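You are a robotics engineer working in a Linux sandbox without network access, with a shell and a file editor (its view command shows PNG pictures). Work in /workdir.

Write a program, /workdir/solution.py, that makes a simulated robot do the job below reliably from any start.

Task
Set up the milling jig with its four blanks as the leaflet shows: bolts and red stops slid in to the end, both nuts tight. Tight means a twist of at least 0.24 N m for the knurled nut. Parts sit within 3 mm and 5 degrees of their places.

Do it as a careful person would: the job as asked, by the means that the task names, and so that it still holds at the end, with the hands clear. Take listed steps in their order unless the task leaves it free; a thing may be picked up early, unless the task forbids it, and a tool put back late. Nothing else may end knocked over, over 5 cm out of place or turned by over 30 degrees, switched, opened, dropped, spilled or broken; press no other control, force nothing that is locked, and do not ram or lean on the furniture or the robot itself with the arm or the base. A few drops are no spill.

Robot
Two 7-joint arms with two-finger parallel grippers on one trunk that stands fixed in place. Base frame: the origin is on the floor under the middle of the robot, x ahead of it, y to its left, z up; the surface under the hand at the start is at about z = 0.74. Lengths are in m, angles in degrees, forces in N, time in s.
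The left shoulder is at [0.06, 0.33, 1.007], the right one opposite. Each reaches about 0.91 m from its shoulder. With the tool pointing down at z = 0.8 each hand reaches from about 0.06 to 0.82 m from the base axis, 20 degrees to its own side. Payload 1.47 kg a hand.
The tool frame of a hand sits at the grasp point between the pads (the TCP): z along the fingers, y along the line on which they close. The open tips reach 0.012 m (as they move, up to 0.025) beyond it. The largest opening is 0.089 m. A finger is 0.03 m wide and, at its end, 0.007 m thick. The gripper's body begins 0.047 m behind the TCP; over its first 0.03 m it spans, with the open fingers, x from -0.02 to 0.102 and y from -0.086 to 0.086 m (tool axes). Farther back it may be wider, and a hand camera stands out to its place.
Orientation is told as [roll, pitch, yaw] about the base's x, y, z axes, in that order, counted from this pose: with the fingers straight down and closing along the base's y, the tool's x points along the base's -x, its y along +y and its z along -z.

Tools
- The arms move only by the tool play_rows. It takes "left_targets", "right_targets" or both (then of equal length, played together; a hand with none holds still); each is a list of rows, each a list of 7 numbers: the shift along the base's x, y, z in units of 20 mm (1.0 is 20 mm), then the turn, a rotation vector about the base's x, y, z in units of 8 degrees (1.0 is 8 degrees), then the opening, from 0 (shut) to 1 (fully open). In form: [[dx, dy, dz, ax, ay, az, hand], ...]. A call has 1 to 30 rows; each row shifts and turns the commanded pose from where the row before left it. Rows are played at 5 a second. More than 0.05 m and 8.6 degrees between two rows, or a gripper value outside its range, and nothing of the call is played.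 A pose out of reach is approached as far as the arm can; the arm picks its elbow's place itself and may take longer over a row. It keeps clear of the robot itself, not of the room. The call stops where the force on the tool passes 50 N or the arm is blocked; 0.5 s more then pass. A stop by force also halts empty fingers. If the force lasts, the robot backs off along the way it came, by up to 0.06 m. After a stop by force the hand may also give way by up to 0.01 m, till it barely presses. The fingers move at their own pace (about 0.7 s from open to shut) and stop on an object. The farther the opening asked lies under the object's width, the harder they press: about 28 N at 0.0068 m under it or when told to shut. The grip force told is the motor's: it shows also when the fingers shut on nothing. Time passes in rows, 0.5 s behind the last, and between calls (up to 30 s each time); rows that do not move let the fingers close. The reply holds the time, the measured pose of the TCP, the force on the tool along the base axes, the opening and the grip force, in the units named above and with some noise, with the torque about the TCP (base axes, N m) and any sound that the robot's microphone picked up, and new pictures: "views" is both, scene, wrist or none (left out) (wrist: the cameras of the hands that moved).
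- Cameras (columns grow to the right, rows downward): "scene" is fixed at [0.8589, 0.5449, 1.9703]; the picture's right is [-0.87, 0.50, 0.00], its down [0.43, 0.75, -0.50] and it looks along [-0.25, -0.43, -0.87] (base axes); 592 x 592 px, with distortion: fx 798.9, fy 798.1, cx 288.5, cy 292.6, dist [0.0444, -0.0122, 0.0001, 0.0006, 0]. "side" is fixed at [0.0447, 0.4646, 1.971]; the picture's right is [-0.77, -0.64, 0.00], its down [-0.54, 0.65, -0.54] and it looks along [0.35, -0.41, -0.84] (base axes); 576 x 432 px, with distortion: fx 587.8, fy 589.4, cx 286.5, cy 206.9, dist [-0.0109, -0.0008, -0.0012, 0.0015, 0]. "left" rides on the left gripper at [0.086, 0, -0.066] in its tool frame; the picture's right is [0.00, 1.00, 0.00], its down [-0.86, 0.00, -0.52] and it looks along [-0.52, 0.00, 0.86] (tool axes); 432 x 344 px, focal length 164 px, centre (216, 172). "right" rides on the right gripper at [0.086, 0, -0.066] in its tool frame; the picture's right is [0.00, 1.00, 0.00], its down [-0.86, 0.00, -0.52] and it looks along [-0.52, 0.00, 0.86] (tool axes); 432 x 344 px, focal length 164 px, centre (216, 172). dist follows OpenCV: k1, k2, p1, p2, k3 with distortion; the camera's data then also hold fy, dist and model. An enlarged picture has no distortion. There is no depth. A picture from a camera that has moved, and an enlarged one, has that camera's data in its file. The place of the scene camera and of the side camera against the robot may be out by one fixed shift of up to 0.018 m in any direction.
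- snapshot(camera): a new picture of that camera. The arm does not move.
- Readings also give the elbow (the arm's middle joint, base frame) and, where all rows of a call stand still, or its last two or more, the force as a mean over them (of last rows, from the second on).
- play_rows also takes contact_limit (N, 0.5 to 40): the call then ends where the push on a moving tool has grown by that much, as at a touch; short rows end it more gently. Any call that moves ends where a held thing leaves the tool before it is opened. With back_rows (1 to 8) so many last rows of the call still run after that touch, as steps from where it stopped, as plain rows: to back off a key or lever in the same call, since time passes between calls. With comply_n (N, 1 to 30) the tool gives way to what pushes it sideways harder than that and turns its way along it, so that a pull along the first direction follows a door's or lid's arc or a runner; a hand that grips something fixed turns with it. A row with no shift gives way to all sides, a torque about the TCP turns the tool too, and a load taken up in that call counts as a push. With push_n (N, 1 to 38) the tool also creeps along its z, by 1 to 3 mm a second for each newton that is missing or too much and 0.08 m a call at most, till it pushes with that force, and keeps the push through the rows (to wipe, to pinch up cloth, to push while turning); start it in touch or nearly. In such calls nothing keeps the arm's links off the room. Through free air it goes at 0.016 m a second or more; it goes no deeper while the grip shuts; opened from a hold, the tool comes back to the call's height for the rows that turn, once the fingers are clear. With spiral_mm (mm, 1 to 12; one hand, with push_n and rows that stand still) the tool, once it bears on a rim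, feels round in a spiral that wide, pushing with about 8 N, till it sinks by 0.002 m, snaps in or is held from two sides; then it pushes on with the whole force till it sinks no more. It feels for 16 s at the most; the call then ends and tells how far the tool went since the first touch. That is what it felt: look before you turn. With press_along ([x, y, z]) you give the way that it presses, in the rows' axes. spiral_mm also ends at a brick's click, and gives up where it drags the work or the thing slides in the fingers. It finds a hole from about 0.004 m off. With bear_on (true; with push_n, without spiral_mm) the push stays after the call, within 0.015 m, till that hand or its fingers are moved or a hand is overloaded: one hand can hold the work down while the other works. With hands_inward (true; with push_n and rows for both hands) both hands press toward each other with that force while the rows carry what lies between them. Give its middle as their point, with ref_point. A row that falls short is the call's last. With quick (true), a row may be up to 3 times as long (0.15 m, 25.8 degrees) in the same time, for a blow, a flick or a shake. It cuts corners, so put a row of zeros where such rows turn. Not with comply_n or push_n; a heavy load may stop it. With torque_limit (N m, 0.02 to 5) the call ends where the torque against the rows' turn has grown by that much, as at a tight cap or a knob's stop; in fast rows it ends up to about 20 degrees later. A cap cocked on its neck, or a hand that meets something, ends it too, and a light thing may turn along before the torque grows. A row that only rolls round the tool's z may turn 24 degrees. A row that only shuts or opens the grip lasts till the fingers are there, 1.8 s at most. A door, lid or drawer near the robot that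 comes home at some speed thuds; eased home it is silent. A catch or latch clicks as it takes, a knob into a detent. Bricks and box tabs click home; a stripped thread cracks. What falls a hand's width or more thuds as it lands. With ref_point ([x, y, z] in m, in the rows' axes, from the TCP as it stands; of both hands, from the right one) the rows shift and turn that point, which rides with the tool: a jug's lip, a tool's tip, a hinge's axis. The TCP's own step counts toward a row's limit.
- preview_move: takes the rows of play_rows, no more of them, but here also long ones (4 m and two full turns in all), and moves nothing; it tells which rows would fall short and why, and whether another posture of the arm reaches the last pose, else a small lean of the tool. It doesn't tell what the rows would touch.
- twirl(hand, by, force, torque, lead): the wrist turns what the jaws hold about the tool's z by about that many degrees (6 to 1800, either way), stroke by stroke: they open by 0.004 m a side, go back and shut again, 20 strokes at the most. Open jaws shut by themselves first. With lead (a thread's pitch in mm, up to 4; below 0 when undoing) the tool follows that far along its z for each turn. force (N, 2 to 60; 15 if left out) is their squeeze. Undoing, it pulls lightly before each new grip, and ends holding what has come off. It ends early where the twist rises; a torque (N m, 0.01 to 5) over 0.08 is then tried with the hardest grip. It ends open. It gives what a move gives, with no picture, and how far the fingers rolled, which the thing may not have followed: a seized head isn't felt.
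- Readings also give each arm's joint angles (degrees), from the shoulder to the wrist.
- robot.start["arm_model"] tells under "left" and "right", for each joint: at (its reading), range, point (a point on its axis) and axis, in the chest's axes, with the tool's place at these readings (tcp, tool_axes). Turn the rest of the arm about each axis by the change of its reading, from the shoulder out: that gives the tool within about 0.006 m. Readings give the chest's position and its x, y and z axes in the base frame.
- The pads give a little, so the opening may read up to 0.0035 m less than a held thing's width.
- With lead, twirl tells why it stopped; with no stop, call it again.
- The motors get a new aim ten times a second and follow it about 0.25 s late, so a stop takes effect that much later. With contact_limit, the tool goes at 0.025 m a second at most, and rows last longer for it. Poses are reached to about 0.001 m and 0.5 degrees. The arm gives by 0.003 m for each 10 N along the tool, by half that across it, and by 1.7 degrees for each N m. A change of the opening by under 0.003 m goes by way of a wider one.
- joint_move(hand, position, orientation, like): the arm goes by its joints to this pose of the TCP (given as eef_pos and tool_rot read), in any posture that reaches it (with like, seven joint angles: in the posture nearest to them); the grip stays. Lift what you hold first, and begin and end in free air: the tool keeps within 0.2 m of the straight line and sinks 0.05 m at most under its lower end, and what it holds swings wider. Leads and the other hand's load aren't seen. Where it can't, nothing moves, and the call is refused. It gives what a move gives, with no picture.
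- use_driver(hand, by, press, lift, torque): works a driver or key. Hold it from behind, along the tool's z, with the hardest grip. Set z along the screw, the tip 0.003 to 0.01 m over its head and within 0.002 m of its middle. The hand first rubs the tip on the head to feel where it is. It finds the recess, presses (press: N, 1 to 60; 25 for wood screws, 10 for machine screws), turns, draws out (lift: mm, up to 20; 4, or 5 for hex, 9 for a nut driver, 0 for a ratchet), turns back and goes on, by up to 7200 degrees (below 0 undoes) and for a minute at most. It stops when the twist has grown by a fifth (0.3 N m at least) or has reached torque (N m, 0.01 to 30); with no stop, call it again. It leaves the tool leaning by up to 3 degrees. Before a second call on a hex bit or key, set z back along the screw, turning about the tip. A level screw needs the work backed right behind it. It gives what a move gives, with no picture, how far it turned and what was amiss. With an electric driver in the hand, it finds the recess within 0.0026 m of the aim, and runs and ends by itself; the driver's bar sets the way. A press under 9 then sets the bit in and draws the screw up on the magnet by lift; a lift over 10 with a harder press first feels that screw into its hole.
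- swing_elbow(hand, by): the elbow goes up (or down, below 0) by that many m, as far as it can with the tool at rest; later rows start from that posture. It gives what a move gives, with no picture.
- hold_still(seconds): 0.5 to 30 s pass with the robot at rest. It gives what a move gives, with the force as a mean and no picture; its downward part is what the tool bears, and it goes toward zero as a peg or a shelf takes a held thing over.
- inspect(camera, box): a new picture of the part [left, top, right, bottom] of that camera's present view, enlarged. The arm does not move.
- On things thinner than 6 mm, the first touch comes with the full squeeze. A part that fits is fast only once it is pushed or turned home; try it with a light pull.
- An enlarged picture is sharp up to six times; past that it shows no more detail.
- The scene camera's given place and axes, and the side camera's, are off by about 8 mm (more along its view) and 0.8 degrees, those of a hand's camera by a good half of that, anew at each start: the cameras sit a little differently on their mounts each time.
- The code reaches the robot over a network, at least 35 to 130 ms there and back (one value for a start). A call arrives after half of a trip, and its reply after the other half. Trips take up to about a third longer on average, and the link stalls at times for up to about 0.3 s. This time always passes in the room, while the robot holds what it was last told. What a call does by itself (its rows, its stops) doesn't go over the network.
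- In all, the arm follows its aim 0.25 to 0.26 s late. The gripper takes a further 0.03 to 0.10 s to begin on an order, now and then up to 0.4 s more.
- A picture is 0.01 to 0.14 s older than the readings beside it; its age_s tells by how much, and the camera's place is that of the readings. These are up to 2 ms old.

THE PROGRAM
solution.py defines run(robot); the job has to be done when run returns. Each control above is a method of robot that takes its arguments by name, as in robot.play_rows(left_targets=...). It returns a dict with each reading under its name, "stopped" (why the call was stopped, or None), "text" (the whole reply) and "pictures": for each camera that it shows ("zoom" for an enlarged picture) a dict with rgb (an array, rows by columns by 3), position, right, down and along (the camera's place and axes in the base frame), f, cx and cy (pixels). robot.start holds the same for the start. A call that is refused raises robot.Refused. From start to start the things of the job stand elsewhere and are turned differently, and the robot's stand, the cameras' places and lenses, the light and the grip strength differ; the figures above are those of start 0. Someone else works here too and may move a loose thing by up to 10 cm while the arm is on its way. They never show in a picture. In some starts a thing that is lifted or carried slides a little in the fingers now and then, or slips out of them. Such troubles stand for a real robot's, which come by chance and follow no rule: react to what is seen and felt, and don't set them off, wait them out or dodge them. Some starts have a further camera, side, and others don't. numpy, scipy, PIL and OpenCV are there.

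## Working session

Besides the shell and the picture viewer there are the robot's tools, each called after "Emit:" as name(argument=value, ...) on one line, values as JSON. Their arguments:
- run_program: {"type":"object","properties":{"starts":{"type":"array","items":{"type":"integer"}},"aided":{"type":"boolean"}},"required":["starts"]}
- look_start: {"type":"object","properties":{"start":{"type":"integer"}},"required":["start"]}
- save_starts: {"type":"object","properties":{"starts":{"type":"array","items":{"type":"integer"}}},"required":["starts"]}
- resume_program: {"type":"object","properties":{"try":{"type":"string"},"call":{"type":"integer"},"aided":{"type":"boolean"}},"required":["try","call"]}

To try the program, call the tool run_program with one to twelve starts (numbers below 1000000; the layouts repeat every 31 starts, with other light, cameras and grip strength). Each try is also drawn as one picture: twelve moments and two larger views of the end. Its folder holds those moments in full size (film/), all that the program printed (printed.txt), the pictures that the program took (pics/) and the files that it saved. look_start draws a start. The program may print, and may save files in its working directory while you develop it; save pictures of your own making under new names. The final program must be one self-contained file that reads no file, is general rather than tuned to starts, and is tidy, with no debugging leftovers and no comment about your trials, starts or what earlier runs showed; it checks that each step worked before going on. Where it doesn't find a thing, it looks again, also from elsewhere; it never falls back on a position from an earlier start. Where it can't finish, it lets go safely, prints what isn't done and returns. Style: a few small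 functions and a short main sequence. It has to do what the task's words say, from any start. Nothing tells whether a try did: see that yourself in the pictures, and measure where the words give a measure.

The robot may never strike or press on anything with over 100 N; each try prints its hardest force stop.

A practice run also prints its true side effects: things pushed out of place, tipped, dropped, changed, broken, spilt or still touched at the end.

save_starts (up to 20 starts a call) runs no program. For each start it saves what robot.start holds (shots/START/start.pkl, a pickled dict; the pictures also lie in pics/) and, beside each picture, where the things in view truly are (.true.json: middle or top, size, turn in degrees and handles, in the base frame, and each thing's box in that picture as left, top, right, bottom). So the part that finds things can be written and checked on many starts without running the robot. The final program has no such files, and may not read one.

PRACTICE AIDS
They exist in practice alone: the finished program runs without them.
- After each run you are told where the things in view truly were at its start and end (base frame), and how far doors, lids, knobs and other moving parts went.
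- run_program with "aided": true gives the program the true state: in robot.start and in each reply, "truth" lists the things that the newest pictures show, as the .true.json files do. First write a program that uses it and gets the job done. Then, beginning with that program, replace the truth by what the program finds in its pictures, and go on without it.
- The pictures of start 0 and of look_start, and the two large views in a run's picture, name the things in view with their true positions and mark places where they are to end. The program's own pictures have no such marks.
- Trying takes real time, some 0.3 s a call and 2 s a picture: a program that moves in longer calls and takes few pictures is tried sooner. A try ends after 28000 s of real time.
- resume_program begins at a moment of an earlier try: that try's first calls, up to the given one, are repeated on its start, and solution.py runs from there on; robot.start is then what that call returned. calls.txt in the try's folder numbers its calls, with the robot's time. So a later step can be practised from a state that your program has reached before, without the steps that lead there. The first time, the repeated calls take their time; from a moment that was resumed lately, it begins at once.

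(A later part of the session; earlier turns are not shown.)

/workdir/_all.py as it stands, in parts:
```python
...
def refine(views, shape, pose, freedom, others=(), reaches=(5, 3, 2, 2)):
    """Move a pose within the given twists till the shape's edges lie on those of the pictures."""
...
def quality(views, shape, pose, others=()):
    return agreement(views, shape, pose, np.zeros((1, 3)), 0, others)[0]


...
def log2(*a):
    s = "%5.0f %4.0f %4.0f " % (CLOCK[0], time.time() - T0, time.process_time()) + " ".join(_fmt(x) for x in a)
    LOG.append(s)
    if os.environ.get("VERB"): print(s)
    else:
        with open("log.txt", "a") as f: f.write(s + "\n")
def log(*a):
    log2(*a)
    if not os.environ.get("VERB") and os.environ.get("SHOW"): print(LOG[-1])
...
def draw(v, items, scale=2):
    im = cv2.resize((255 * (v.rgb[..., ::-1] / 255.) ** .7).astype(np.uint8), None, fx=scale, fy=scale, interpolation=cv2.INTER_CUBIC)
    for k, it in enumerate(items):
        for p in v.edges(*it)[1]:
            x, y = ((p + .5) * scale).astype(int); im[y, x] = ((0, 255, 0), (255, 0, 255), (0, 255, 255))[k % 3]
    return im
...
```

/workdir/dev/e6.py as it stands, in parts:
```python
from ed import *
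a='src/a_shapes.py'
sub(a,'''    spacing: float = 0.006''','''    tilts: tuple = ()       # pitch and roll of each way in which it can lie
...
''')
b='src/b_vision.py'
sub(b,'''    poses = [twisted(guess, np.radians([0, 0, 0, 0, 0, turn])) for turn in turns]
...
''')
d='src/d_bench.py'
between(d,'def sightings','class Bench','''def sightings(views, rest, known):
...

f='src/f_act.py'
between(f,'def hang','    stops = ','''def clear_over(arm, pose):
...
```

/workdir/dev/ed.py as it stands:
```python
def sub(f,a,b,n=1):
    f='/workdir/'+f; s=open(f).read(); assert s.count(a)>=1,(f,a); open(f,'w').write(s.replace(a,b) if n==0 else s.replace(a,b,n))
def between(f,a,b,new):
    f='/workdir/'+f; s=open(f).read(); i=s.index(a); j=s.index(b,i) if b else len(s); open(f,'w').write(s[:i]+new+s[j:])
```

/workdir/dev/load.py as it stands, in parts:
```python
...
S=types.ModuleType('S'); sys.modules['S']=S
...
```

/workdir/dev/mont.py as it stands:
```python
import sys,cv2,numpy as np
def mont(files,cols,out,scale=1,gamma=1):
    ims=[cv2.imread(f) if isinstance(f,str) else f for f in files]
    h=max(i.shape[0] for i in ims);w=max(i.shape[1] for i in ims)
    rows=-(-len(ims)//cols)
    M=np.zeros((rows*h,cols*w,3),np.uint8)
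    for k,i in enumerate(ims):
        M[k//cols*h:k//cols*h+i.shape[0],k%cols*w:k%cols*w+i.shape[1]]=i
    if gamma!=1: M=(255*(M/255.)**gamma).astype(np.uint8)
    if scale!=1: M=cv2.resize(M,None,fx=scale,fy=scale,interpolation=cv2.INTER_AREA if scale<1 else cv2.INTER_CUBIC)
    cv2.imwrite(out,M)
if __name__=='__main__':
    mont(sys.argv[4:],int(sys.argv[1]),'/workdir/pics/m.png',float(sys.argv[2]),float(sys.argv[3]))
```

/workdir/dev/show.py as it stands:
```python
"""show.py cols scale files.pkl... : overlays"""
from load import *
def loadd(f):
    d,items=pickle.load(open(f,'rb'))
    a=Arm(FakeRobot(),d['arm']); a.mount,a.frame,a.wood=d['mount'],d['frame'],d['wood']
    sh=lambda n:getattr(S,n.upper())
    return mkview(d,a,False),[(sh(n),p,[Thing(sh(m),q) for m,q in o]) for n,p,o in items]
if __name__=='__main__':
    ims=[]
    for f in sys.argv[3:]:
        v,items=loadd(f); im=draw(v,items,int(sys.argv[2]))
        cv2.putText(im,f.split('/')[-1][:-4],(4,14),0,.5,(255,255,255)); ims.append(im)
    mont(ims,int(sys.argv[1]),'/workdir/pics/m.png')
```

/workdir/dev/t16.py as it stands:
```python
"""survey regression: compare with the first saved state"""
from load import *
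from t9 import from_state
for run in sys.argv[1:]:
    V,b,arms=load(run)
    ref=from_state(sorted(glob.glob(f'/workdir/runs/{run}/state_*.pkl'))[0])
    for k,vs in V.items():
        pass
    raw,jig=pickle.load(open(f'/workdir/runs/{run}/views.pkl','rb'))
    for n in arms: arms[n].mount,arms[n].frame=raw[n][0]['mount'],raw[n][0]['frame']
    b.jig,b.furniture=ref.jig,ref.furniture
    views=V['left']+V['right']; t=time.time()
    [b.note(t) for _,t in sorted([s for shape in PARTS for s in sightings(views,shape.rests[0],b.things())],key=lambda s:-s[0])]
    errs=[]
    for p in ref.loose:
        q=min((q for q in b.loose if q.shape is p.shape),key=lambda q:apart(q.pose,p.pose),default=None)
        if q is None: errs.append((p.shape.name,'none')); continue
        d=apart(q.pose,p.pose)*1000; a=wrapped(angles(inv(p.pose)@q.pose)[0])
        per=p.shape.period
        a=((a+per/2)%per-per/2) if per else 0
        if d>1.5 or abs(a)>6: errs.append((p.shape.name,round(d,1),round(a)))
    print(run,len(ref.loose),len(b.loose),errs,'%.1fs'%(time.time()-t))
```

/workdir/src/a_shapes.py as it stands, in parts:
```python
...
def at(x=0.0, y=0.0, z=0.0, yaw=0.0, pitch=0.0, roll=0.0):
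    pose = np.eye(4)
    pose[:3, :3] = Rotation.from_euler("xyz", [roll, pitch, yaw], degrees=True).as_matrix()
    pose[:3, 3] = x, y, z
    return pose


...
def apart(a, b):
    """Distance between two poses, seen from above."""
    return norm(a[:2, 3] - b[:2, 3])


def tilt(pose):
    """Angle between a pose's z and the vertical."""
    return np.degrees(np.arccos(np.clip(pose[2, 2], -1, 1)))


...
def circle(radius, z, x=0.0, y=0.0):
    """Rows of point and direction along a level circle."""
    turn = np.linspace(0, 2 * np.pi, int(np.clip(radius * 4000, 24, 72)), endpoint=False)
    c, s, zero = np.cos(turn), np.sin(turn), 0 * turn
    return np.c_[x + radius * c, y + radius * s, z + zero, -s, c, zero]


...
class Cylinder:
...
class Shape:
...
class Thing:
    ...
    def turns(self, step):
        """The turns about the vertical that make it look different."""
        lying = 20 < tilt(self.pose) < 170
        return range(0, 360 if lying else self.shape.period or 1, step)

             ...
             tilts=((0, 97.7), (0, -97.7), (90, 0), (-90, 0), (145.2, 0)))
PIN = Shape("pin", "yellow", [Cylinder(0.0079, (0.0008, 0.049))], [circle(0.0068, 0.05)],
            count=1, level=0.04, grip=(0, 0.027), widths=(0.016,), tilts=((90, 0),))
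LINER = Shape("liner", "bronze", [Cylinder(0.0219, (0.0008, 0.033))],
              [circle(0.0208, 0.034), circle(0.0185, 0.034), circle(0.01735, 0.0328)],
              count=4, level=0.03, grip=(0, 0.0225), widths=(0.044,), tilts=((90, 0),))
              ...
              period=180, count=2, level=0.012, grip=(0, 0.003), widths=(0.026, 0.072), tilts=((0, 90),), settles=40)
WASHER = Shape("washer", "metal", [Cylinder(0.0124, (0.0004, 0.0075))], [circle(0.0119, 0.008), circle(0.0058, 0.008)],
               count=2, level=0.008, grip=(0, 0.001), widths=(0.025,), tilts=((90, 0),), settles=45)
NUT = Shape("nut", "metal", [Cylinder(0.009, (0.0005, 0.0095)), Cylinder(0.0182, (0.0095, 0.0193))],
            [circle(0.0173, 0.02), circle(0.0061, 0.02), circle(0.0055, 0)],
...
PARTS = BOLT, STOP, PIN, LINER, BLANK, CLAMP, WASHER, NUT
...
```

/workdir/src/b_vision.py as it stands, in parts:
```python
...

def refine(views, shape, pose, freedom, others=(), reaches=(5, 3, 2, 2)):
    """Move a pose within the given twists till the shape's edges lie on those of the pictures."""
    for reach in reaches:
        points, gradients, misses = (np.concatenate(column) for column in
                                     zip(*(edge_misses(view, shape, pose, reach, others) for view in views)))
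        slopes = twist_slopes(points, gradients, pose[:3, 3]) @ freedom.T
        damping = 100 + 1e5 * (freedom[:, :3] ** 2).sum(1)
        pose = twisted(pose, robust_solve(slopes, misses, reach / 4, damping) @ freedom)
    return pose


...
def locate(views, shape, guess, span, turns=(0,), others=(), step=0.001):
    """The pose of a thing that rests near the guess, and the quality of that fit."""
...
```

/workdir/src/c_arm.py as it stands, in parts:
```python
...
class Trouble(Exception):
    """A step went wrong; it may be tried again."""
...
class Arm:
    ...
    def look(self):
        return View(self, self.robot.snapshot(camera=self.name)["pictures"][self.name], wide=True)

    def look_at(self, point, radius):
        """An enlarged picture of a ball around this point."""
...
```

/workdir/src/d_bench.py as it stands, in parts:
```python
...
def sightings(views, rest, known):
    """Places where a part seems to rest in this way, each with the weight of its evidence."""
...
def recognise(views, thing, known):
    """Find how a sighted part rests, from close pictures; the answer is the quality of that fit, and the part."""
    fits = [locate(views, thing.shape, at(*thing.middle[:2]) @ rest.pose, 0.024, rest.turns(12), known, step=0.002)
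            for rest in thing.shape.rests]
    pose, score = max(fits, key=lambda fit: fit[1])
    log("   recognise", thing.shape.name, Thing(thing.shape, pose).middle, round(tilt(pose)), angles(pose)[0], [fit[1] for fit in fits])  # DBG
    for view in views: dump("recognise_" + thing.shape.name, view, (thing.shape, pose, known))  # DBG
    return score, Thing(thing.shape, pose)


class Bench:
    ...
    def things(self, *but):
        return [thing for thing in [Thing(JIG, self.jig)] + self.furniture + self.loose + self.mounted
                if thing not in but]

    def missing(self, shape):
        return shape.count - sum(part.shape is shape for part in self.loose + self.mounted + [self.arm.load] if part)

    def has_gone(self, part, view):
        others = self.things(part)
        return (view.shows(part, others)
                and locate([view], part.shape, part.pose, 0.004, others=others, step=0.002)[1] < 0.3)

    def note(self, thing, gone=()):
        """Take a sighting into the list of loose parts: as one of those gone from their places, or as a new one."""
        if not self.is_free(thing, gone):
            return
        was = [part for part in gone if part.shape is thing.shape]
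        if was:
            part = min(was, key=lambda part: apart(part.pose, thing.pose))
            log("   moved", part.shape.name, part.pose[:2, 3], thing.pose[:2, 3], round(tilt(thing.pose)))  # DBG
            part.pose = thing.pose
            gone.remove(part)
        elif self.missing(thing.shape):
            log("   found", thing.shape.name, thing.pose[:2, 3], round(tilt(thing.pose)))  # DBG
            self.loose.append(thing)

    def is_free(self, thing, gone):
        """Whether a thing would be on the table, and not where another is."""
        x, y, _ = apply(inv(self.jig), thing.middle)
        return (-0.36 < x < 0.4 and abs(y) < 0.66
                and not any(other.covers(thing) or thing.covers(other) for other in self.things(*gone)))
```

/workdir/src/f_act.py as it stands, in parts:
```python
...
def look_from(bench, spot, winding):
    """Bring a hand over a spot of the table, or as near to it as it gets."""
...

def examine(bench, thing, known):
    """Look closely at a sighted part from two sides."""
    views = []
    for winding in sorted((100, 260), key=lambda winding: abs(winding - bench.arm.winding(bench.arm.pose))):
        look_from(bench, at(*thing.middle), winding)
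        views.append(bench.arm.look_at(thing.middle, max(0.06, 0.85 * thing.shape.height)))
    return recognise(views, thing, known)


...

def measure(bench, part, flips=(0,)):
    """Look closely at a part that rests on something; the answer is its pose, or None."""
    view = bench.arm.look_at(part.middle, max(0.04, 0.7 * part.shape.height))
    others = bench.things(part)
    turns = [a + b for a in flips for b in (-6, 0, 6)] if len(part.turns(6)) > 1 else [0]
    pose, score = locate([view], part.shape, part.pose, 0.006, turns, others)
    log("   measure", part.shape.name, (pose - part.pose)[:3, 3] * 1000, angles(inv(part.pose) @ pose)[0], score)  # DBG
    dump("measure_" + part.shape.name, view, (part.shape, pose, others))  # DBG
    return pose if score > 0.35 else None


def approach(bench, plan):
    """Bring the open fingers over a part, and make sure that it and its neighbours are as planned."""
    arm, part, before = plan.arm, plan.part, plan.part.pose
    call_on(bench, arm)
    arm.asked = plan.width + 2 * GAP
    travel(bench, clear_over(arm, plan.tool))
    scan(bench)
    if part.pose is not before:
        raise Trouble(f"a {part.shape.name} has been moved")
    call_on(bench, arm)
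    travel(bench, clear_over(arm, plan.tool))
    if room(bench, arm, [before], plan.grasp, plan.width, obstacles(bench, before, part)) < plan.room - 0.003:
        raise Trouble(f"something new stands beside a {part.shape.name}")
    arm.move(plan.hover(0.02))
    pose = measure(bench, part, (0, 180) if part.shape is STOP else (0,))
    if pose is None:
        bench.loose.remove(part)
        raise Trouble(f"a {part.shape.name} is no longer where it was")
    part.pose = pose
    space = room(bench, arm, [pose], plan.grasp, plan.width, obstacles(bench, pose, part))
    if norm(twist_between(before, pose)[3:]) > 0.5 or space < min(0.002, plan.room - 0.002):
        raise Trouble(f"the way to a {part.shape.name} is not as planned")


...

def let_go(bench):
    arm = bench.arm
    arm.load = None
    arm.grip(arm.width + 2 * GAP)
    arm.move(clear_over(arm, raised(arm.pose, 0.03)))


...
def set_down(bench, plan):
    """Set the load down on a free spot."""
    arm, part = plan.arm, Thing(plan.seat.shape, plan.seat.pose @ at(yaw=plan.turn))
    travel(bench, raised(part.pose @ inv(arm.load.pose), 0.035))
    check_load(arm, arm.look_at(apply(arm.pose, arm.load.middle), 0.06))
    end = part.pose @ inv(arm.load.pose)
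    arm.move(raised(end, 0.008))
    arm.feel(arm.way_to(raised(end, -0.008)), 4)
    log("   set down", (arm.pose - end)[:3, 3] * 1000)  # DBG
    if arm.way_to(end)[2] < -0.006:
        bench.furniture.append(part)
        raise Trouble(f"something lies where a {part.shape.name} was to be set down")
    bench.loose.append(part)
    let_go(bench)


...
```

```bash
cd /workdir && python dev/brief.py 023 | cut -c1-200 | grep -v "=== TEST\|missing \[\]\|!! found"; grep -c preview runs/023*/log.txt; grep -h "preview.*short" runs/023*/log.txt | cut -c20-200 | head -20
```

```text
== 023_start10
 |m -0.7,-0.6 2d q0.75
 136    !! recognise bolt [ 0.6372 -0.0288  0.7895] 0 89.98 [0.1997 0.19 0.1576]
 154    !! recognise bolt [ 0.7226 -0.2737  0.7496] 96 70.39 [0.2175 0.532 0.378]
 162 bolt   r r7.0 L30 w10 s3 ASIDE 96 0 66 |m -0.0,-0.1 -0d q0.59 |h -0.8,0.0,0.0 -6,0,0 q0.55/0.50/0.55 set 0.7,0.6,-2.3
 195    !! TROUBLE === OK bolt
       |m 0.4,-0.6 0d q0.70
 238    !! recognise stop [ 0.5567 -0.279   0.748 ] 98 -171.3 [0.3755 0.6939 0.4193 0.3048 0.2642 0.2527]
 251 stop   r r7.0 L8 w40 s3 ASIDE 98 98 8 |m -0.6,-0.2 0d q0.65 |h -1.1,-0.3,0.0 -0,-0,0 q0.63/0.54/0.47 set 1.2,0.3,0.2
 283 stop   r r3.2 L60 w16 s7 ASIDE 98 0 38 |m 2.1,0.6 0d q0.64 |h -1.4,0.3,0.0 -2,-0,0 q0.68/0.60/0.48 set -0.4,-0.4,0.6
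 318    !! TROUBLE === OK stop
       |m -0.5,-0.7 0d q0.79
 356    !! recognise pin [0.3355 0.0841 0.7479] 90 -58.95 [0.2495 0.5521]
 361 pin    l r7.0 L30 w16 s1 ASIDE 90 0 60 |m -3.2,-1.5 0d q0.75 |h 1.4,-0.1,0.0 0,0,-0 q0.60/0.57/0.55 set -0.4,-0.8,-0.1
 402    !! recognise washer [ 0.4218 -0.0405  0.7438] 0 0 [0.8026 0.2189]
 402    !! moved washer [ 0.4224 -0.04  ] [ 0.4218 -0.0405] 0
 402    !! TROUBLE === OK pin
       |m -0.0,-0.1 0d q0.85
 444    !! recognise liner [0.8963 0.416  0.7619] 90 -119.7 [0.09638 0.2752]
 452    !! recognise liner [0.901  0.4645 0.7619] 90 -71.87 [0.08559 0.34]
 459    !! recognise liner [0.9616 0.4233 0.7619] 90 93.86 [0.06943 0.3031]
 474    !! recognise liner [0.6705 0.3361 0.7565] 0 0 [0.8029 0.3372]
 474    !! TROUBLE === OK liner
       |m 0.6,-0.4 0d q0.78
 514    !! recognise blank [0.5533 0.3979 0.7634] 76 82.76 [0.0563 0.6851 0.1055]
 521 blank  l r7.0 L30 w58 s6 ASIDE 76 0 46 |m -0.1,-0.1 -0d q0.76 |h 0.3,-0.2,0.0 0,0,-0 q0.87/0.82/0.75 set 0.1,-0.2,-0.4
 549    !! TROUBLE === OK blank
       |m -0.6,-0.4 0d q0.73
 600    !! recognise nut [ 0.5039 -0.4866  0.7528] 44 170.7 [0.3281 0.7347 0.1782 0.2638]
 606 nut    r r7.0 L30 w36 s2 ASIDE 44 0 14 |m -0.5,-0.3 0d q0.60 |h -0.6,0.1,-0.0 0,-0,0 q0.66/0.61/0.54 set 0.8,-0.4,-0.1
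 630    !! TROUBLE === OK nut
       |m 0.4,-0.6 0d q0.87
 667    !! recognise clamp [ 0.3958 -0.132   0.747 ] 0 49.69 [0.8488 0.2787]
 667    !! TROUBLE === OK clamp
       |m 0.7,0.1 0d q0.76
 706    !! recognise washer [ 0.2234 -0.0067  0.7524] 90 121.2 [0.1386 0.2935]
 713    !! recognise washer [ 0.4352 -0.0122  0.7524] 90 110.5 [0.1594 0.4626]
 718 washer l r7.0 L15 w25 s6 ASIDE 90 45 30 |m 0.4,-0.7 0d q0.53 |h 0.1,-0.6,-0.0 -0,0,-0 q0.56/0.54/0.44 set 0.5,0.1,-0.6
 755    !! recognise washer [ 0.3379 -0.0411  0.7438] 0 0 [0.7997 0.2768]
 755    !! moved washer [ 0.3386 -0.041 ] [ 0.3379 -0.0411] 0
 755    !! TROUBLE === OK washer
      
end   761 1131  154 
== 023_start5
 |m -0.3,-0.0 1d q0.75
 141    !! recognise bolt [ 0.3043 -0.3182  0.7496] 96 -118.7 [0.1867 0.3406 0.3161]
 167    !! recognise bolt [ 0.3045 -0.3185  0.7496] 96 -119.3 [0.1752 0.36 0.3049]
 190    !! recognise bolt [ 0.3055 -0.3179  0.7496] 96 -119.7 [0.1823 0.3387 0.3111]
 201    !! recognise bolt [ 0.306  -0.3185  0.7496] 96 -120.4 [0.1371 0.3855 0.2149]
 220    !! recognise bolt [ 0.3042 -0.3182  0.7496] 96 -118.4 [0.1889 0.3522 0.3127]
 245    !! recognise bolt [ 0.2998 -0.3149  0.7496] 96 -111.5 [0.1768 0.5611 0.345]
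 255 bolt   r r7.0 L30 w10 s3 ASIDE 96 0 66 |m -0.2,0.1 0d q0.58 |h 0.8,-0.1,-0.0 1,0,-0 q0.68/0.63/0.54 set -0.2,-0.5,-0.5
 282    !! TROUBLE === OK bolt
       |m -0.5,-0.2 1d q0.70
 323    !! recognise stop [ 0.3067 -0.0827  0.7599] 0 128.2 [0.657 0.1936 0.2153 0.2701 0.3148 0.2832]
 323    !! TROUBLE === OK stop
       |m -0.5,0.5 0d q0.80
 369    !! recognise pin [ 0.6322 -0.3325  0.7479] 90 83.93 [0.3805 0.545]
 376 pin    r r7.0 L0 w16 s5 ASIDE 90 90 0 |m -3.2,1.2 -0d q0.72 |h 0.1,0.2,-0.0 0,0,-0 q0.68/0.59/0.52 set 0.6,-0.3,-0.5
 412 pin    r r7.0 L12 w16 s4 ASIDE 90 0 78 |m 0.1,-0.5 -0d q0.74 |h 1.2,-0.1,-0.0 -0,-0,0 q0.68/0.64/0.55 set -0.1,-0.7,4.6
 435    !! TROUBLE === OK pin
       |m 0.2,-0.0 0d q0.79
 482    !! recognise liner [0.5717 0.1829 0.7619] 90 -24.79 [0.1804 0.2188]
 498    !! recognise liner [0.3581 0.107  0.7619] 90 159 [0.225 0.7884]
 504 liner  r r7.0 L60 w44 s4 ASIDE 90 0 30 |m -1.7,-0.0 0d q0.71 |h -2.8,0.0,2.3 -0,0,-0 q0.59/0.62/0.53 set 0.5,-0.4,-0.5
 534    !! TROUBLE === OK liner
       |m 0.1,0.0 0d q0.79
 570    !! recognise blank [0.3945 0.0133 0.7634] 76 -62.9 [0.06702 0.662 0.084]
 580 blank  r r7.0 L14 w61 s8 ASIDE 76 76 14 |m 0.5,0.2 -0d q0.59 |h -0.6,-0.6,0.0 0,0,-0 q0.60/0.55/0.49 set 0.5,0.4,-0.4
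 616 blank  r r7.0 L30 w58 s6 ASIDE 76 0 46 |m 1.9,-0.5 2d q0.38
 627    !! TROUBLE the fingers met something on the way to a blank
 634 blank  r r7.0 L45 w58 s4 ASIDE 76 0 31 |m 4.8,3.0 -0d q0.58 |h -0.4,0.1,-0.0 0,-0,-0 q0.63/0.56/0.52 set -0.3,0.6,-0.5
 662    !! TROUBLE === OK blank
       |m -0.9,0.3 0d q0.73
 706    !! recognise nut [ 0.5301 -0.4761  0.7497] 0 0 [0.7863 0.4633 0.2011 0.3752]
 706    !! TROUBLE === OK nut
       |m 6.4,-5.0 0d q0.03
 716    !! TROUBLE in topple a clamp is no longer where it was
 728    !! recognise clamp [ 0.674  -0.5117  0.747 ] 0 73.01 [0.8711 0.4037]
 728    !! TROUBLE === OK clamp
       |m -0.4,-0.2 0d q0.77
 767    !! recognise washer [ 0.4102 -0.4086  0.7438] 0 0 [0.8707 0.322]
 767    !! TROUBLE === OK washer
      
end   775 1154  176 
== 023_start7
 |m -0.2,-0.2 -2d q0.75
 140    !! recognise bolt [ 0.2851 -0.3689  0.7474] 93 -179.3 [0.09506 0.1039 0.17]
 158    !! recognise bolt [ 0.5754 -0.3161  0.7474] 93 -157.8 [0.2466 0.2712 0.5791]
 165 bolt   r r7.0 L30 w10 s0 ASIDE 93 0 63 |m 0.6,-0.2 -0d q0.60 |h 0.5,0.7,0.0 8,-0,0 q0.61/0.61/0.14 set 1.5,-0.0,-0.2
 193    !! TROUBLE === OK bolt
       |m 0.2,0.1 -0d q0.72
 237    !! recognise stop [ 0.6294 -0.1684  0.7622] 90 87.77 [0.2432 0.137 0.1363 0.6738 0.5338 0.1919]
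 253 stop   r r4.9 L0 w11 s8 ASIDE 90 90 0 |m 0.1,0.0 -0d q0.71 |h -1.1,-0.5,0.0 0,-0,0 q0.39/0.27/0.31 set 0.6,0.2,-0.7
 280 stop   r r7.0 L45 w11 s6 ASIDE 90 0 45 |m 0.7,1.0 -0d q0.61 |h -2.8,0.2,1.2 0,-3,-0 q0.39/0.40/0.45 set 0.5,-0.2,1.5
 318    !! TROUBLE === OK stop
       |m 0.3,-0.2 0d q0.77
 354    !! recognise pin [ 0.4088 -0.0275  0.7479] 90 -10.17 [0.1336 0.7527]
 363 pin    l r7.0 L21 w16 s1 ASIDE 90 0 69 |m 0.0,0.3 -0d q0.75 |h 0.9,-0.4,-0.0 -0,0,-0 q0.69/0.63/0.57 set -0.4,-0.2,-0.0
 410    !! recognise washer [0.2752 0.1446 0.7524] 90 103.3 [0.1296 0.3707]
 410    !! TROUBLE === OK pin
       |m 0.0,0.1 0d q0.83
 461    !! recognise liner [0.5152 0.3679 0.7565] 0 0 [0.8364 0.3274]
 461    !! TROUBLE === OK liner
       |m 0.4,0.2 0d q0.74
 501    !! recognise blank [0.7359 0.2292 0.7634] 76 -117.6 [0.05845 0.4684 0.09641]
 507 blank  l r7.0 L20 w61 s8 ASIDE 76 76 20 |m -1.2,1.0 0d q0.57 |h 0.3,-1.2,-0.0 -0,-0,0 q0.61/0.56/0.53 set 0.3,0.4,-0.3
 540 blank  r r7.0 L30 w58 s6 ASIDE 76 0 46 |m -1.4,-0.1 0d q0.51
 558    !! . play_rows {'right_targets': 22} [381.7 145.1 928.1] [-123.4   25.6   -0.3] F [-0.3  1.   0. ] M [-0.06  0.04  0.  ] o 0.0004 j [ 21  10  35 124 -12  23   8] stopped in row 8 (right hand):
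 558    !! TROUBLE a blank slipped out of the right hand
 582    !! recognise blank [0.3871 0.1537 0.7634] 76 -117.2 [0.08378 0.4489 0.1367]
 587 blank  r r7.0 L30 w58 s6 ASIDE 76 0 46 |m -2.6,1.2 1d q0.49 |h -0.6,-0.5,2.6 -0,-3,0 q0.22/0.45/0.48 set 0.0,-0.4,0.3
 617    !! TROUBLE === OK blank
       |m 0.2,-0.0 0d q0.75
 660    !! recognise nut [ 0.6544 -0.3059  0.7582] 90 -109 [0.2721 0.2711 0.6415 0.1617]
 669 nut    r r7.0 L60 w36 s3 ASIDE 90 0 30 |m -0.1,-0.2 -0d q0.52 |h -0.8,-0.1,0.0 0,0,-0 q0.60/0.57/0.50 set -0.2,-0.8,0.1
 695    !! TROUBLE === OK nut
       |m -0.1,0.3 -0d q0.82
 737    !! recognise clamp [ 0.7525 -0.4726  0.747 ] 0 109.8 [0.8829 0.2873]
 737    !! TROUBLE === OK clamp
       |m 0.1,0.0 0d q0.74
 775    !! recognise washer [ 0.4934 -0.1623  0.7438] 0 0 [0.8395 0.2157]
 775    !! TROUBLE === OK washer
      
end   782 1133  137 
== 023_start8
 |m 0.0,-0.1 -0d q0.76
 142    !! recognise bolt [ 0.404  -0.0861  0.7474] 93 -170.8 [0.1912 0.2989 0.6033]
 154 bolt   r r7.0 L30 w10 s0 ASIDE 93 0 63 |m -0.4,0.4 0d q0.61 |h 0.9,0.2,-0.0 1,0,-0 q0.67/0.62/0.56 set 0.6,0.6,-0.3
 187    !! TROUBLE === OK bolt
       |m -0.3,-0.3 1d q0.68
 239    !! recognise stop [ 0.3724 -0.0734  0.7599] 0 30.23 [0.6908 0.2794 0.2968 0.1418 0.179 0.2169]
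 239    !! TROUBLE === OK stop
       |m -0.6,-0.4 0d q0.66
 291    !! recognise pin [ 0.5013 -0.345   0.7479] 90 106.2 [0.262 0.7728]
 301 pin    r r3.6 L21 w16 s1 ASIDE 90 0 69 |m -0.1,0.4 -0d q0.74 |h 0.9,0.4,-0.0 0,0,-0 q0.70/0.64/0.55 set 0.3,-0.2,-0.5
 325    !! TROUBLE === OK pin
       |m -0.1,0.4 0d q0.86
 374    !! recognise liner [0.4078 0.1177 0.7619] 90 -31.65 [0.2784 0.8117]
 381 liner  l r7.0 L12 w44 s10 ASIDE 90 0 78 |m 0.3,-0.3 0d q0.78 |h 0.4,0.1,-0.0 0,-0,0 q0.82/0.80/0.74 set -0.2,0.3,-0.5
 410    !! TROUBLE === OK liner
       |m -0.5,0.1 0d q0.66
 452    !! recognise blank [0.3689 0.0388 0.7634] 76 -137.5 [0.06441 0.6483 0.1557]
 461 blank  r r7.0 L30 w58 s6 ASIDE 76 0 46 |m 0.0,-0.0 0d q0.65 |h -0.8,-0.6,0.0 0,-0,0 q0.54/0.49/0.45 set 0.2,0.2,0.3
 493    !! TROUBLE === OK blank
       |m 0.2,-0.6 0d q0.66
 536    !! recognise nut [ 0.7594 -0.2911  0.7497] 0 0 [0.763 0.4349 0.1868 0.2991]
 536    !! TROUBLE === OK nut
       |m 0.1,-0.1 -0d q0.86
 576    !! recognise clamp [ 0.6037 -0.4027  0.7528] 90 -19.29 [0.25 0.867]
 583 clamp  r r7.0 L30 w72 s4 ASIDE 90 40 20 |m -0.4,-0.3 0d q0.84 |h -0.2,-0.2,-0.0 1,-0,0 q0.85/0.77/0.72 set 0.5,0.9,0.3
 612    !! TROUBLE === NO PLAN clamp
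 612    !! TROUBLE === OK clamp
       |m -0.8,-0.3 0d q0.77
 672    !! recognise washer [ 0.8322 -0.2603  0.7524] 90 -1.133 [0.03106 0.04254]
 687    !! recognise washer [ 0.6177 -0.273   0.7438] 0 0 [0.8461 0.2922]
 687    !! TROUBLE === OK washer
      
end   693  988  147 
runs/023_start10/log.txt:24
runs/023_start5/log.txt:26
runs/023_start7/log.txt:28
runs/023_start8/log.txt:34
   preview 5 right hand would fall short: row 4, 5, 6, 7, 8 (row 4: the arm would meet the other arm; short by 0.031 m and 27.0 degrees; another posture of the arm reaches the last 
```

```bash
cd /workdir/dev && cat > t20.py <<'EOF'
"""free fits on recognise pairs"""
from load import *
from show import loadd
ims=[]
for d in sorted(glob.glob('/workdir/runs/023_*')):
    fs=sorted(glob.glob(d+'/d*recognise*.pkl'))
    for a,b in zip(fs[::2],fs[1::2]):
        (va,it),(vb,_)=loadd(a),loadd(b); sh,pose,known=it[0]
        if tilt(pose)<20: continue
        q0=quality([va,vb],sh,pose,known)
        if q0<.33: continue
        p=refine([va,vb],sh,pose,np.eye(6),known,reaches=(8,5,3,2,2))
        print(a[18:-4],'%.2f (%.2f %.2f) -> %.2f'%(q0,quality([va],sh,pose,known),quality([vb],sh,pose,known),quality([va,vb],sh,p,known)),'tilt %.1f -> %.1f'%(tilt(pose),tilt(p)),((Thing(sh,p).middle-Thing(sh,pose).middle)*1000).round(1))
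        if sh.name in sys.argv[1:]: ims+= [draw(v,[(sh,pose,known)],1) for v in (va,vb)]
mont(ims,4,'/workdir/pics/m.png')
EOF
python t20.py blank washer
```

```text
start10/d004_recognise_bolt 0.53 (0.43 0.60) -> 0.55 tilt 95.7 -> 95.3 [ 0.   0.  -0.6]
start10/d010_recognise_stop 0.69 (0.68 0.66) -> 0.63 tilt 97.7 -> 98.2 [ 0.4 -0.   0.5]
start10/d018_recognise_pin 0.55 (0.53 0.50) -> 0.78 tilt 90.0 -> 90.0 [-1.2 -0.9 -1.5]
start10/d028_recognise_liner 0.34 (0.44 0.14) -> 0.36 tilt 90.0 -> 90.7 [-0.4 -1.  -0.7]
start10/d036_recognise_blank 0.69 (0.61 0.70) -> 0.69 tilt 76.4 -> 76.3 [0.  0.1 0.1]
start10/d042_recognise_nut 0.73 (0.72 0.69) -> 0.76 tilt 44.4 -> 43.9 [ 0.  -0.   0.6]
start10/d054_recognise_washer 0.46 (0.25 0.55) -> 0.64 tilt 90.0 -> 90.2 [ 0.3 -0.4 -1.8]
start5/d002_recognise_bolt 0.34 (0.31 0.35) -> 0.36 tilt 95.7 -> 96.0 [-0.6  0.4 -0.6]
start5/d004_recognise_bolt 0.36 (0.32 0.37) -> 0.35 tilt 95.7 -> 93.4 [ 0.5 -0.2  0.7]
start5/d006_recognise_bolt 0.34 (0.29 0.36) -> 0.36 tilt 95.7 -> 96.6 [-0.9 -0.6 -0.4]
start5/d008_recognise_bolt 0.39 (0.41 0.34) -> 0.37 tilt 95.7 -> 96.1 [-0.2  0.8  0.3]
start5/d010_recognise_bolt 0.35 (0.32 0.36) -> 0.37 tilt 95.7 -> 95.3 [-0.5  0.4  0.2]
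start5/d012_recognise_bolt 0.56 (0.56 0.53) -> 0.56 tilt 95.7 -> 96.0 [-0.2 -0.1 -0.8]
start5/d022_recognise_pin 0.55 (0.52 0.50) -> 0.55 tilt 90.0 -> 91.7 [-0.   0.   0.6]
start5/d032_recognise_liner 0.79 (0.77 0.73) -> 0.78 tilt 90.0 -> 90.7 [ 0.   0.  -0.4]
start5/d038_recognise_blank 0.66 (0.59 0.68) -> 0.65 tilt 76.4 -> 76.1 [-0.1 -0.  -0.5]
start7/d004_recognise_bolt 0.58 (0.62 0.51) -> 0.59 tilt 93.2 -> 92.9 [ 0.  -0.   0.5]
start7/d010_recognise_stop 0.67 (0.69 0.60) -> 0.68 tilt 90.0 -> 89.7 [ 0.1 -0.1 -0.3]
start7/d018_recognise_pin 0.75 (0.71 0.70) -> 0.75 tilt 90.0 -> 90.2 [-0.1  0.  -0.3]
start7/d023_recognise_washer 0.37 (0.60 0.04) -> 0.37 tilt 90.0 -> 90.0 [0.1 0.  3.3]
start7/d030_recognise_blank 0.47 (0.42 0.48) -> 0.68 tilt 76.4 -> 76.2 [-0.9  0.2  0.1]
start7/d037_recognise_blank 0.45 (0.42 0.45) -> 0.69 tilt 76.4 -> 76.2 [-1.1  0.8 -0.1]
start7/d042_recognise_nut 0.64 (0.60 0.63) -> 0.64 tilt 90.0 -> 90.2 [0. 0. 0.]
start8/d002_recognise_bolt 0.60 (0.65 0.53) -> 0.62 tilt 93.2 -> 93.0 [0.1 0.1 0.2]
start8/d012_recognise_pin 0.77 (0.72 0.73) -> 0.77 tilt 90.0 -> 90.2 [0.  0.  0.1]
start8/d018_recognise_liner 0.81 (0.79 0.77) -> 0.83 tilt 90.0 -> 89.7 [ 0.2  0.2 -0.8]
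start8/d024_recognise_blank 0.65 (0.52 0.70) -> 0.66 tilt 76.4 -> 76.4 [ 0.1  0.  -0.3]
start8/d034_recognise_clamp 0.87 (0.84 0.82) -> 0.88 tilt 90.0 -> 89.9 [ 0.   0.  -0.5]
```

View /workdir/pics/m.png

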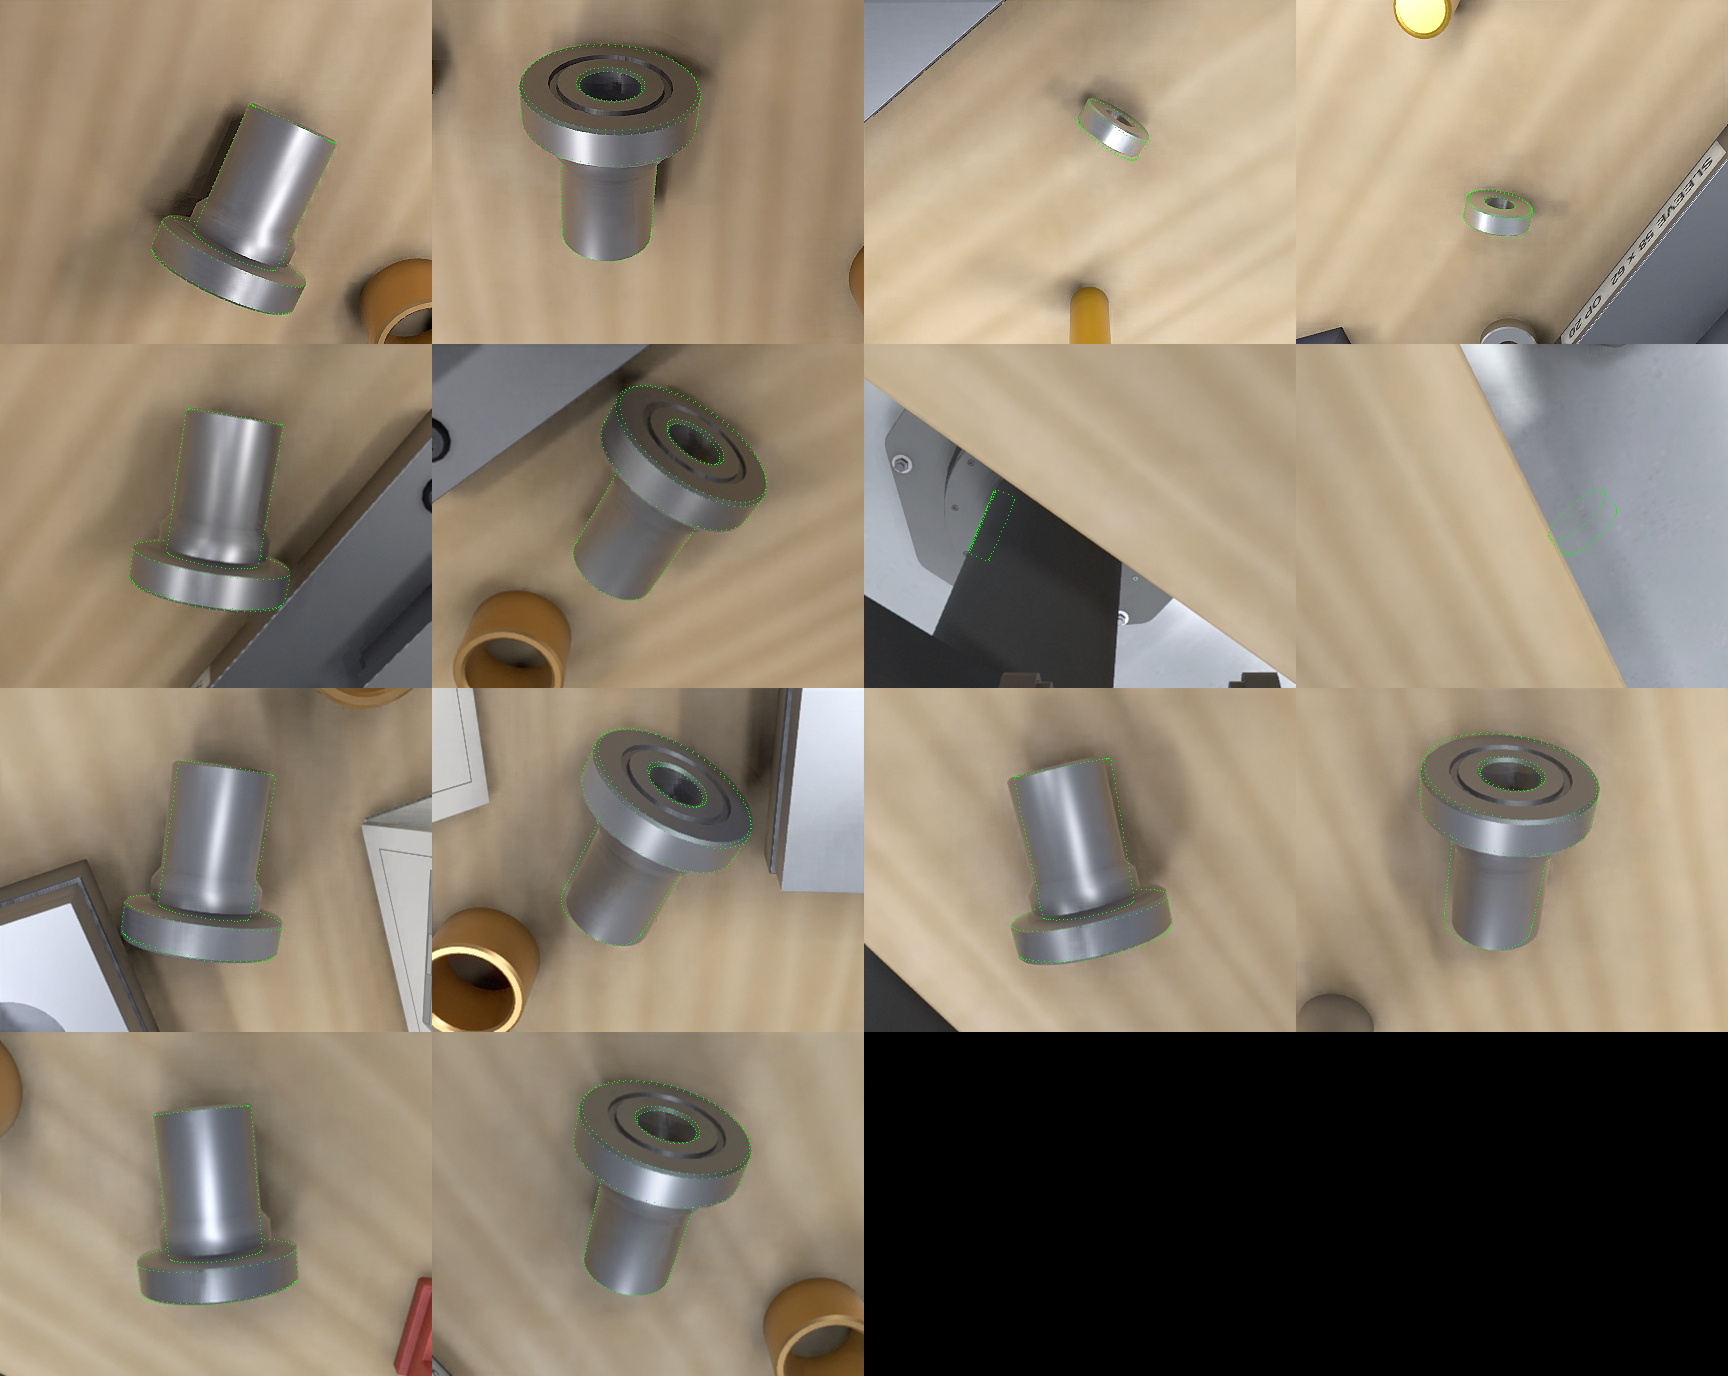

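```bash
cd /workdir/dev && python - <<'EOF'
from ed import *
sub('src/d_bench.py','0.024, rest.turns(12), known, step=0.002)','0.024, rest.turns(4), known, step=0.002)')
sub('src/d_bench.py','''    return score, Thing(thing.shape, pose)
''','''    return min(score, *(quality([view], thing.shape, pose, known) + 0.15 for view in views)), Thing(thing.shape, pose)
''')
sub('src/b_vision.py','reaches=(5, 3, 2, 2)):','reaches=(6, 4, 3, 2, 2)):')
sub('src/a_shapes.py','[circle(0.0068, 0.05)],','[circle(0.0068, 0), circle(0.0068, 0.05)],')
sub('src/a_shapes.py','''              [circle(0.0208, 0.034), circle(0.0185, 0.034), circle(0.01735, 0.0328)],''',
'''              [circle(0.0208, 0.034), circle(0.0185, 0.034), circle(0.01735, 0.0328), circle(0.0185, 0)],''')
sub('src/a_shapes.py','''WASHER = Shape("washer", "metal", [Cylinder(0.0124, (0.0004, 0.0075))], [circle(0.0119, 0.008), circle(0.0058, 0.008)],
''','''WASHER = Shape("washer", "metal", [Cylinder(0.0124, (0.0004, 0.0075))],
               [circle(0.0119, 0.008), circle(0.0058, 0.008), circle(0.0058, 0)],
''')
sub('src/f_act.py','''    turns = [a + b for a in flips for b in (-6, 0, 6)] if len(part.turns(6)) > 1 else [0]
    pose, score = locate([view], part.shape, part.pose, 0.006, turns, others)
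''','''    turns = [a + b for a in flips for b in range(-12, 13, 4)] if len(part.turns(6)) > 1 else [0]
    pose, score = locate([view], part.shape, part.pose, 0.01 if part.toppled else 0.006, turns, others)
''')
sub('src/f_act.py','''    bench.loose.append(part)
    let_go(bench)
''','''    let_go(bench)
    if not examine(bench, part):
        raise Trouble(f"a {part.shape.name} isn't where it was set down")
''')
between('src/f_act.py','def examine','def measure','''def examine(bench, thing, gone=()):
    """Look closely at a sighted part from two sides, and note it; the answer is whether it is there."""
    views = []
    for winding in sorted((100, 260), key=lambda winding: abs(winding - bench.arm.winding(bench.arm.pose))):
        look_from(bench, at(*thing.middle), winding)
        views.append(bench.arm.look_at(thing.middle, max(0.06, 0.85 * thing.shape.height)))
    score, thing = recognise(views, thing, bench.things(*gone))
    return score > 0.4 and bench.note(thing, gone)


def scan(bench):
    """Look from where the hand is for parts that are missing, or no longer where they were."""
    def wanted(shape):
        return bench.missing(shape) or any(part.shape is shape for part in gone)

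    view = bench.arm.look()
    gone = [part for part in bench.loose if bench.has_gone(part, view)]
    log2("   gone", [(part.shape.name, part.pose[:2, 3]) for part in gone])  # DBG
    for shape in filter(wanted, PARTS):
        hints, tried = [hint for rest in shape.rests for hint in sightings([view], rest, bench.things(*gone))], []
        for _, thing in sorted(hints, key=lambda hint: -hint[0]):
            fresh = bench.is_free(thing, gone) and all(norm(thing.middle - other) > 0.03 for other in tried)
            if fresh and wanted(shape) and len(tried) < 3:
                tried.append(thing.middle)
                examine(bench, thing, gone)


''')
between('src/d_bench.py','    def note(self','    def is_free','''    def note(self, thing, gone=()):
        """Take a sighting into the list of loose parts: as one of those gone from their places, or as a new one."""
        was = [part for part in gone if part.shape is thing.shape]
        if not (self.is_free(thing, gone) and (was or self.missing(thing.shape))):
            return False
        if was:
            part = min(was, key=lambda part: apart(part.pose, thing.pose))
            log("   moved", part.shape.name, part.pose[:2, 3], thing.pose[:2, 3], round(tilt(thing.pose)))  # DBG
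            part.pose = thing.pose
            gone.remove(part)
        else:
            log("   found", thing.shape.name, thing.pose[:2, 3], round(tilt(thing.pose)))  # DBG
            self.loose.append(thing)
        return True

''')
sub('src/d_bench.py','(-0.36 < x < 0.4','(-0.35 < x < 0.4')
sub('src/f_act.py','''    if part.pose is not before:
''','''    if norm(part.pose - before) > 0.004:
''')
EOF
cat > t21.py <<'EOF'
"""recognise again on the dumped pairs"""
from load import *
from show import loadd
S.dump=lambda *a:None
for d in sorted(glob.glob('/workdir/runs/%s*'%sys.argv[1])):
    fs=sorted(glob.glob(d+'/d*recognise*.pkl'))
    for a,b in zip(fs[::2],fs[1::2]):
        (va,it),(vb,_)=loadd(a),loadd(b); sh,pose,known=it[0]
        t=time.time(); q0=quality([va,vb],sh,pose,known)
        q,th=recognise([va,vb],Thing(sh,pose),known)
        if q<.6 or abs(q-q0)>.1: print(a[18:-4],'%.2f -> %.2f tilt %.0f -> %.0f  %.1fs'%(q0,q,tilt(pose),tilt(th.pose),time.time()-t))
EOF
python t21.py 023; python t16.py 020_start0 020_start7 020_start15; rm -f log.txt; cd ..; ./build.sh
```

```text
start10/d002_recognise_bolt 0.20 -> 0.21 tilt 0 -> 96  9.8s
start10/d004_recognise_bolt 0.53 -> 0.53 tilt 96 -> 96  14.0s
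start10/d018_recognise_pin 0.53 -> 0.74 tilt 90 -> 90  2.5s
start10/d026_recognise_liner 0.27 -> 0.17 tilt 90 -> 90  4.4s
start10/d028_recognise_liner 0.28 -> 0.12 tilt 90 -> 90  4.8s
start10/d030_recognise_liner 0.30 -> 0.32 tilt 90 -> 90  2.8s
start10/d052_recognise_washer 0.26 -> 0.15 tilt 90 -> 90  2.7s
start10/d054_recognise_washer 0.46 -> 0.43 tilt 90 -> 90  2.4s
start5/d002_recognise_bolt 0.34 -> 0.57 tilt 96 -> 96  11.4s
start5/d004_recognise_bolt 0.36 -> 0.56 tilt 96 -> 96  13.2s
start5/d006_recognise_bolt 0.34 -> 0.56 tilt 96 -> 96  13.0s
start5/d008_recognise_bolt 0.39 -> 0.61 tilt 96 -> 96  12.9s
start5/d010_recognise_bolt 0.35 -> 0.55 tilt 96 -> 96  12.7s
start5/d012_recognise_bolt 0.56 -> 0.56 tilt 96 -> 96  12.7s
start5/d022_recognise_pin 0.51 -> 0.72 tilt 90 -> 90  3.5s
start5/d030_recognise_liner 0.20 -> 0.21 tilt 90 -> 90  5.3s
start7/d002_recognise_bolt 0.17 -> 0.19 tilt 93 -> 93  12.8s
start7/d004_recognise_bolt 0.58 -> 0.58 tilt 93 -> 93  14.3s
start7/d023_recognise_washer 0.32 -> 0.30 tilt 90 -> 90  1.8s
start7/d030_recognise_blank 0.47 -> 0.67 tilt 76 -> 76  5.4s
start7/d037_recognise_blank 0.45 -> 0.68 tilt 76 -> 76  5.2s
start8/d040_recognise_washer 0.04 -> 0.05 tilt 90 -> 90  1.9s
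020_start0 19 19 [] 26.2s
020_start7 19 19 [('clamp', np.float64(1.7), 0)] 22.7s
020_start15 19 19 [('nut', np.float64(2.1), 0), ('pin', np.float64(1.7), 0)] 24.6s
 1719 10250 81160 solution.py
```

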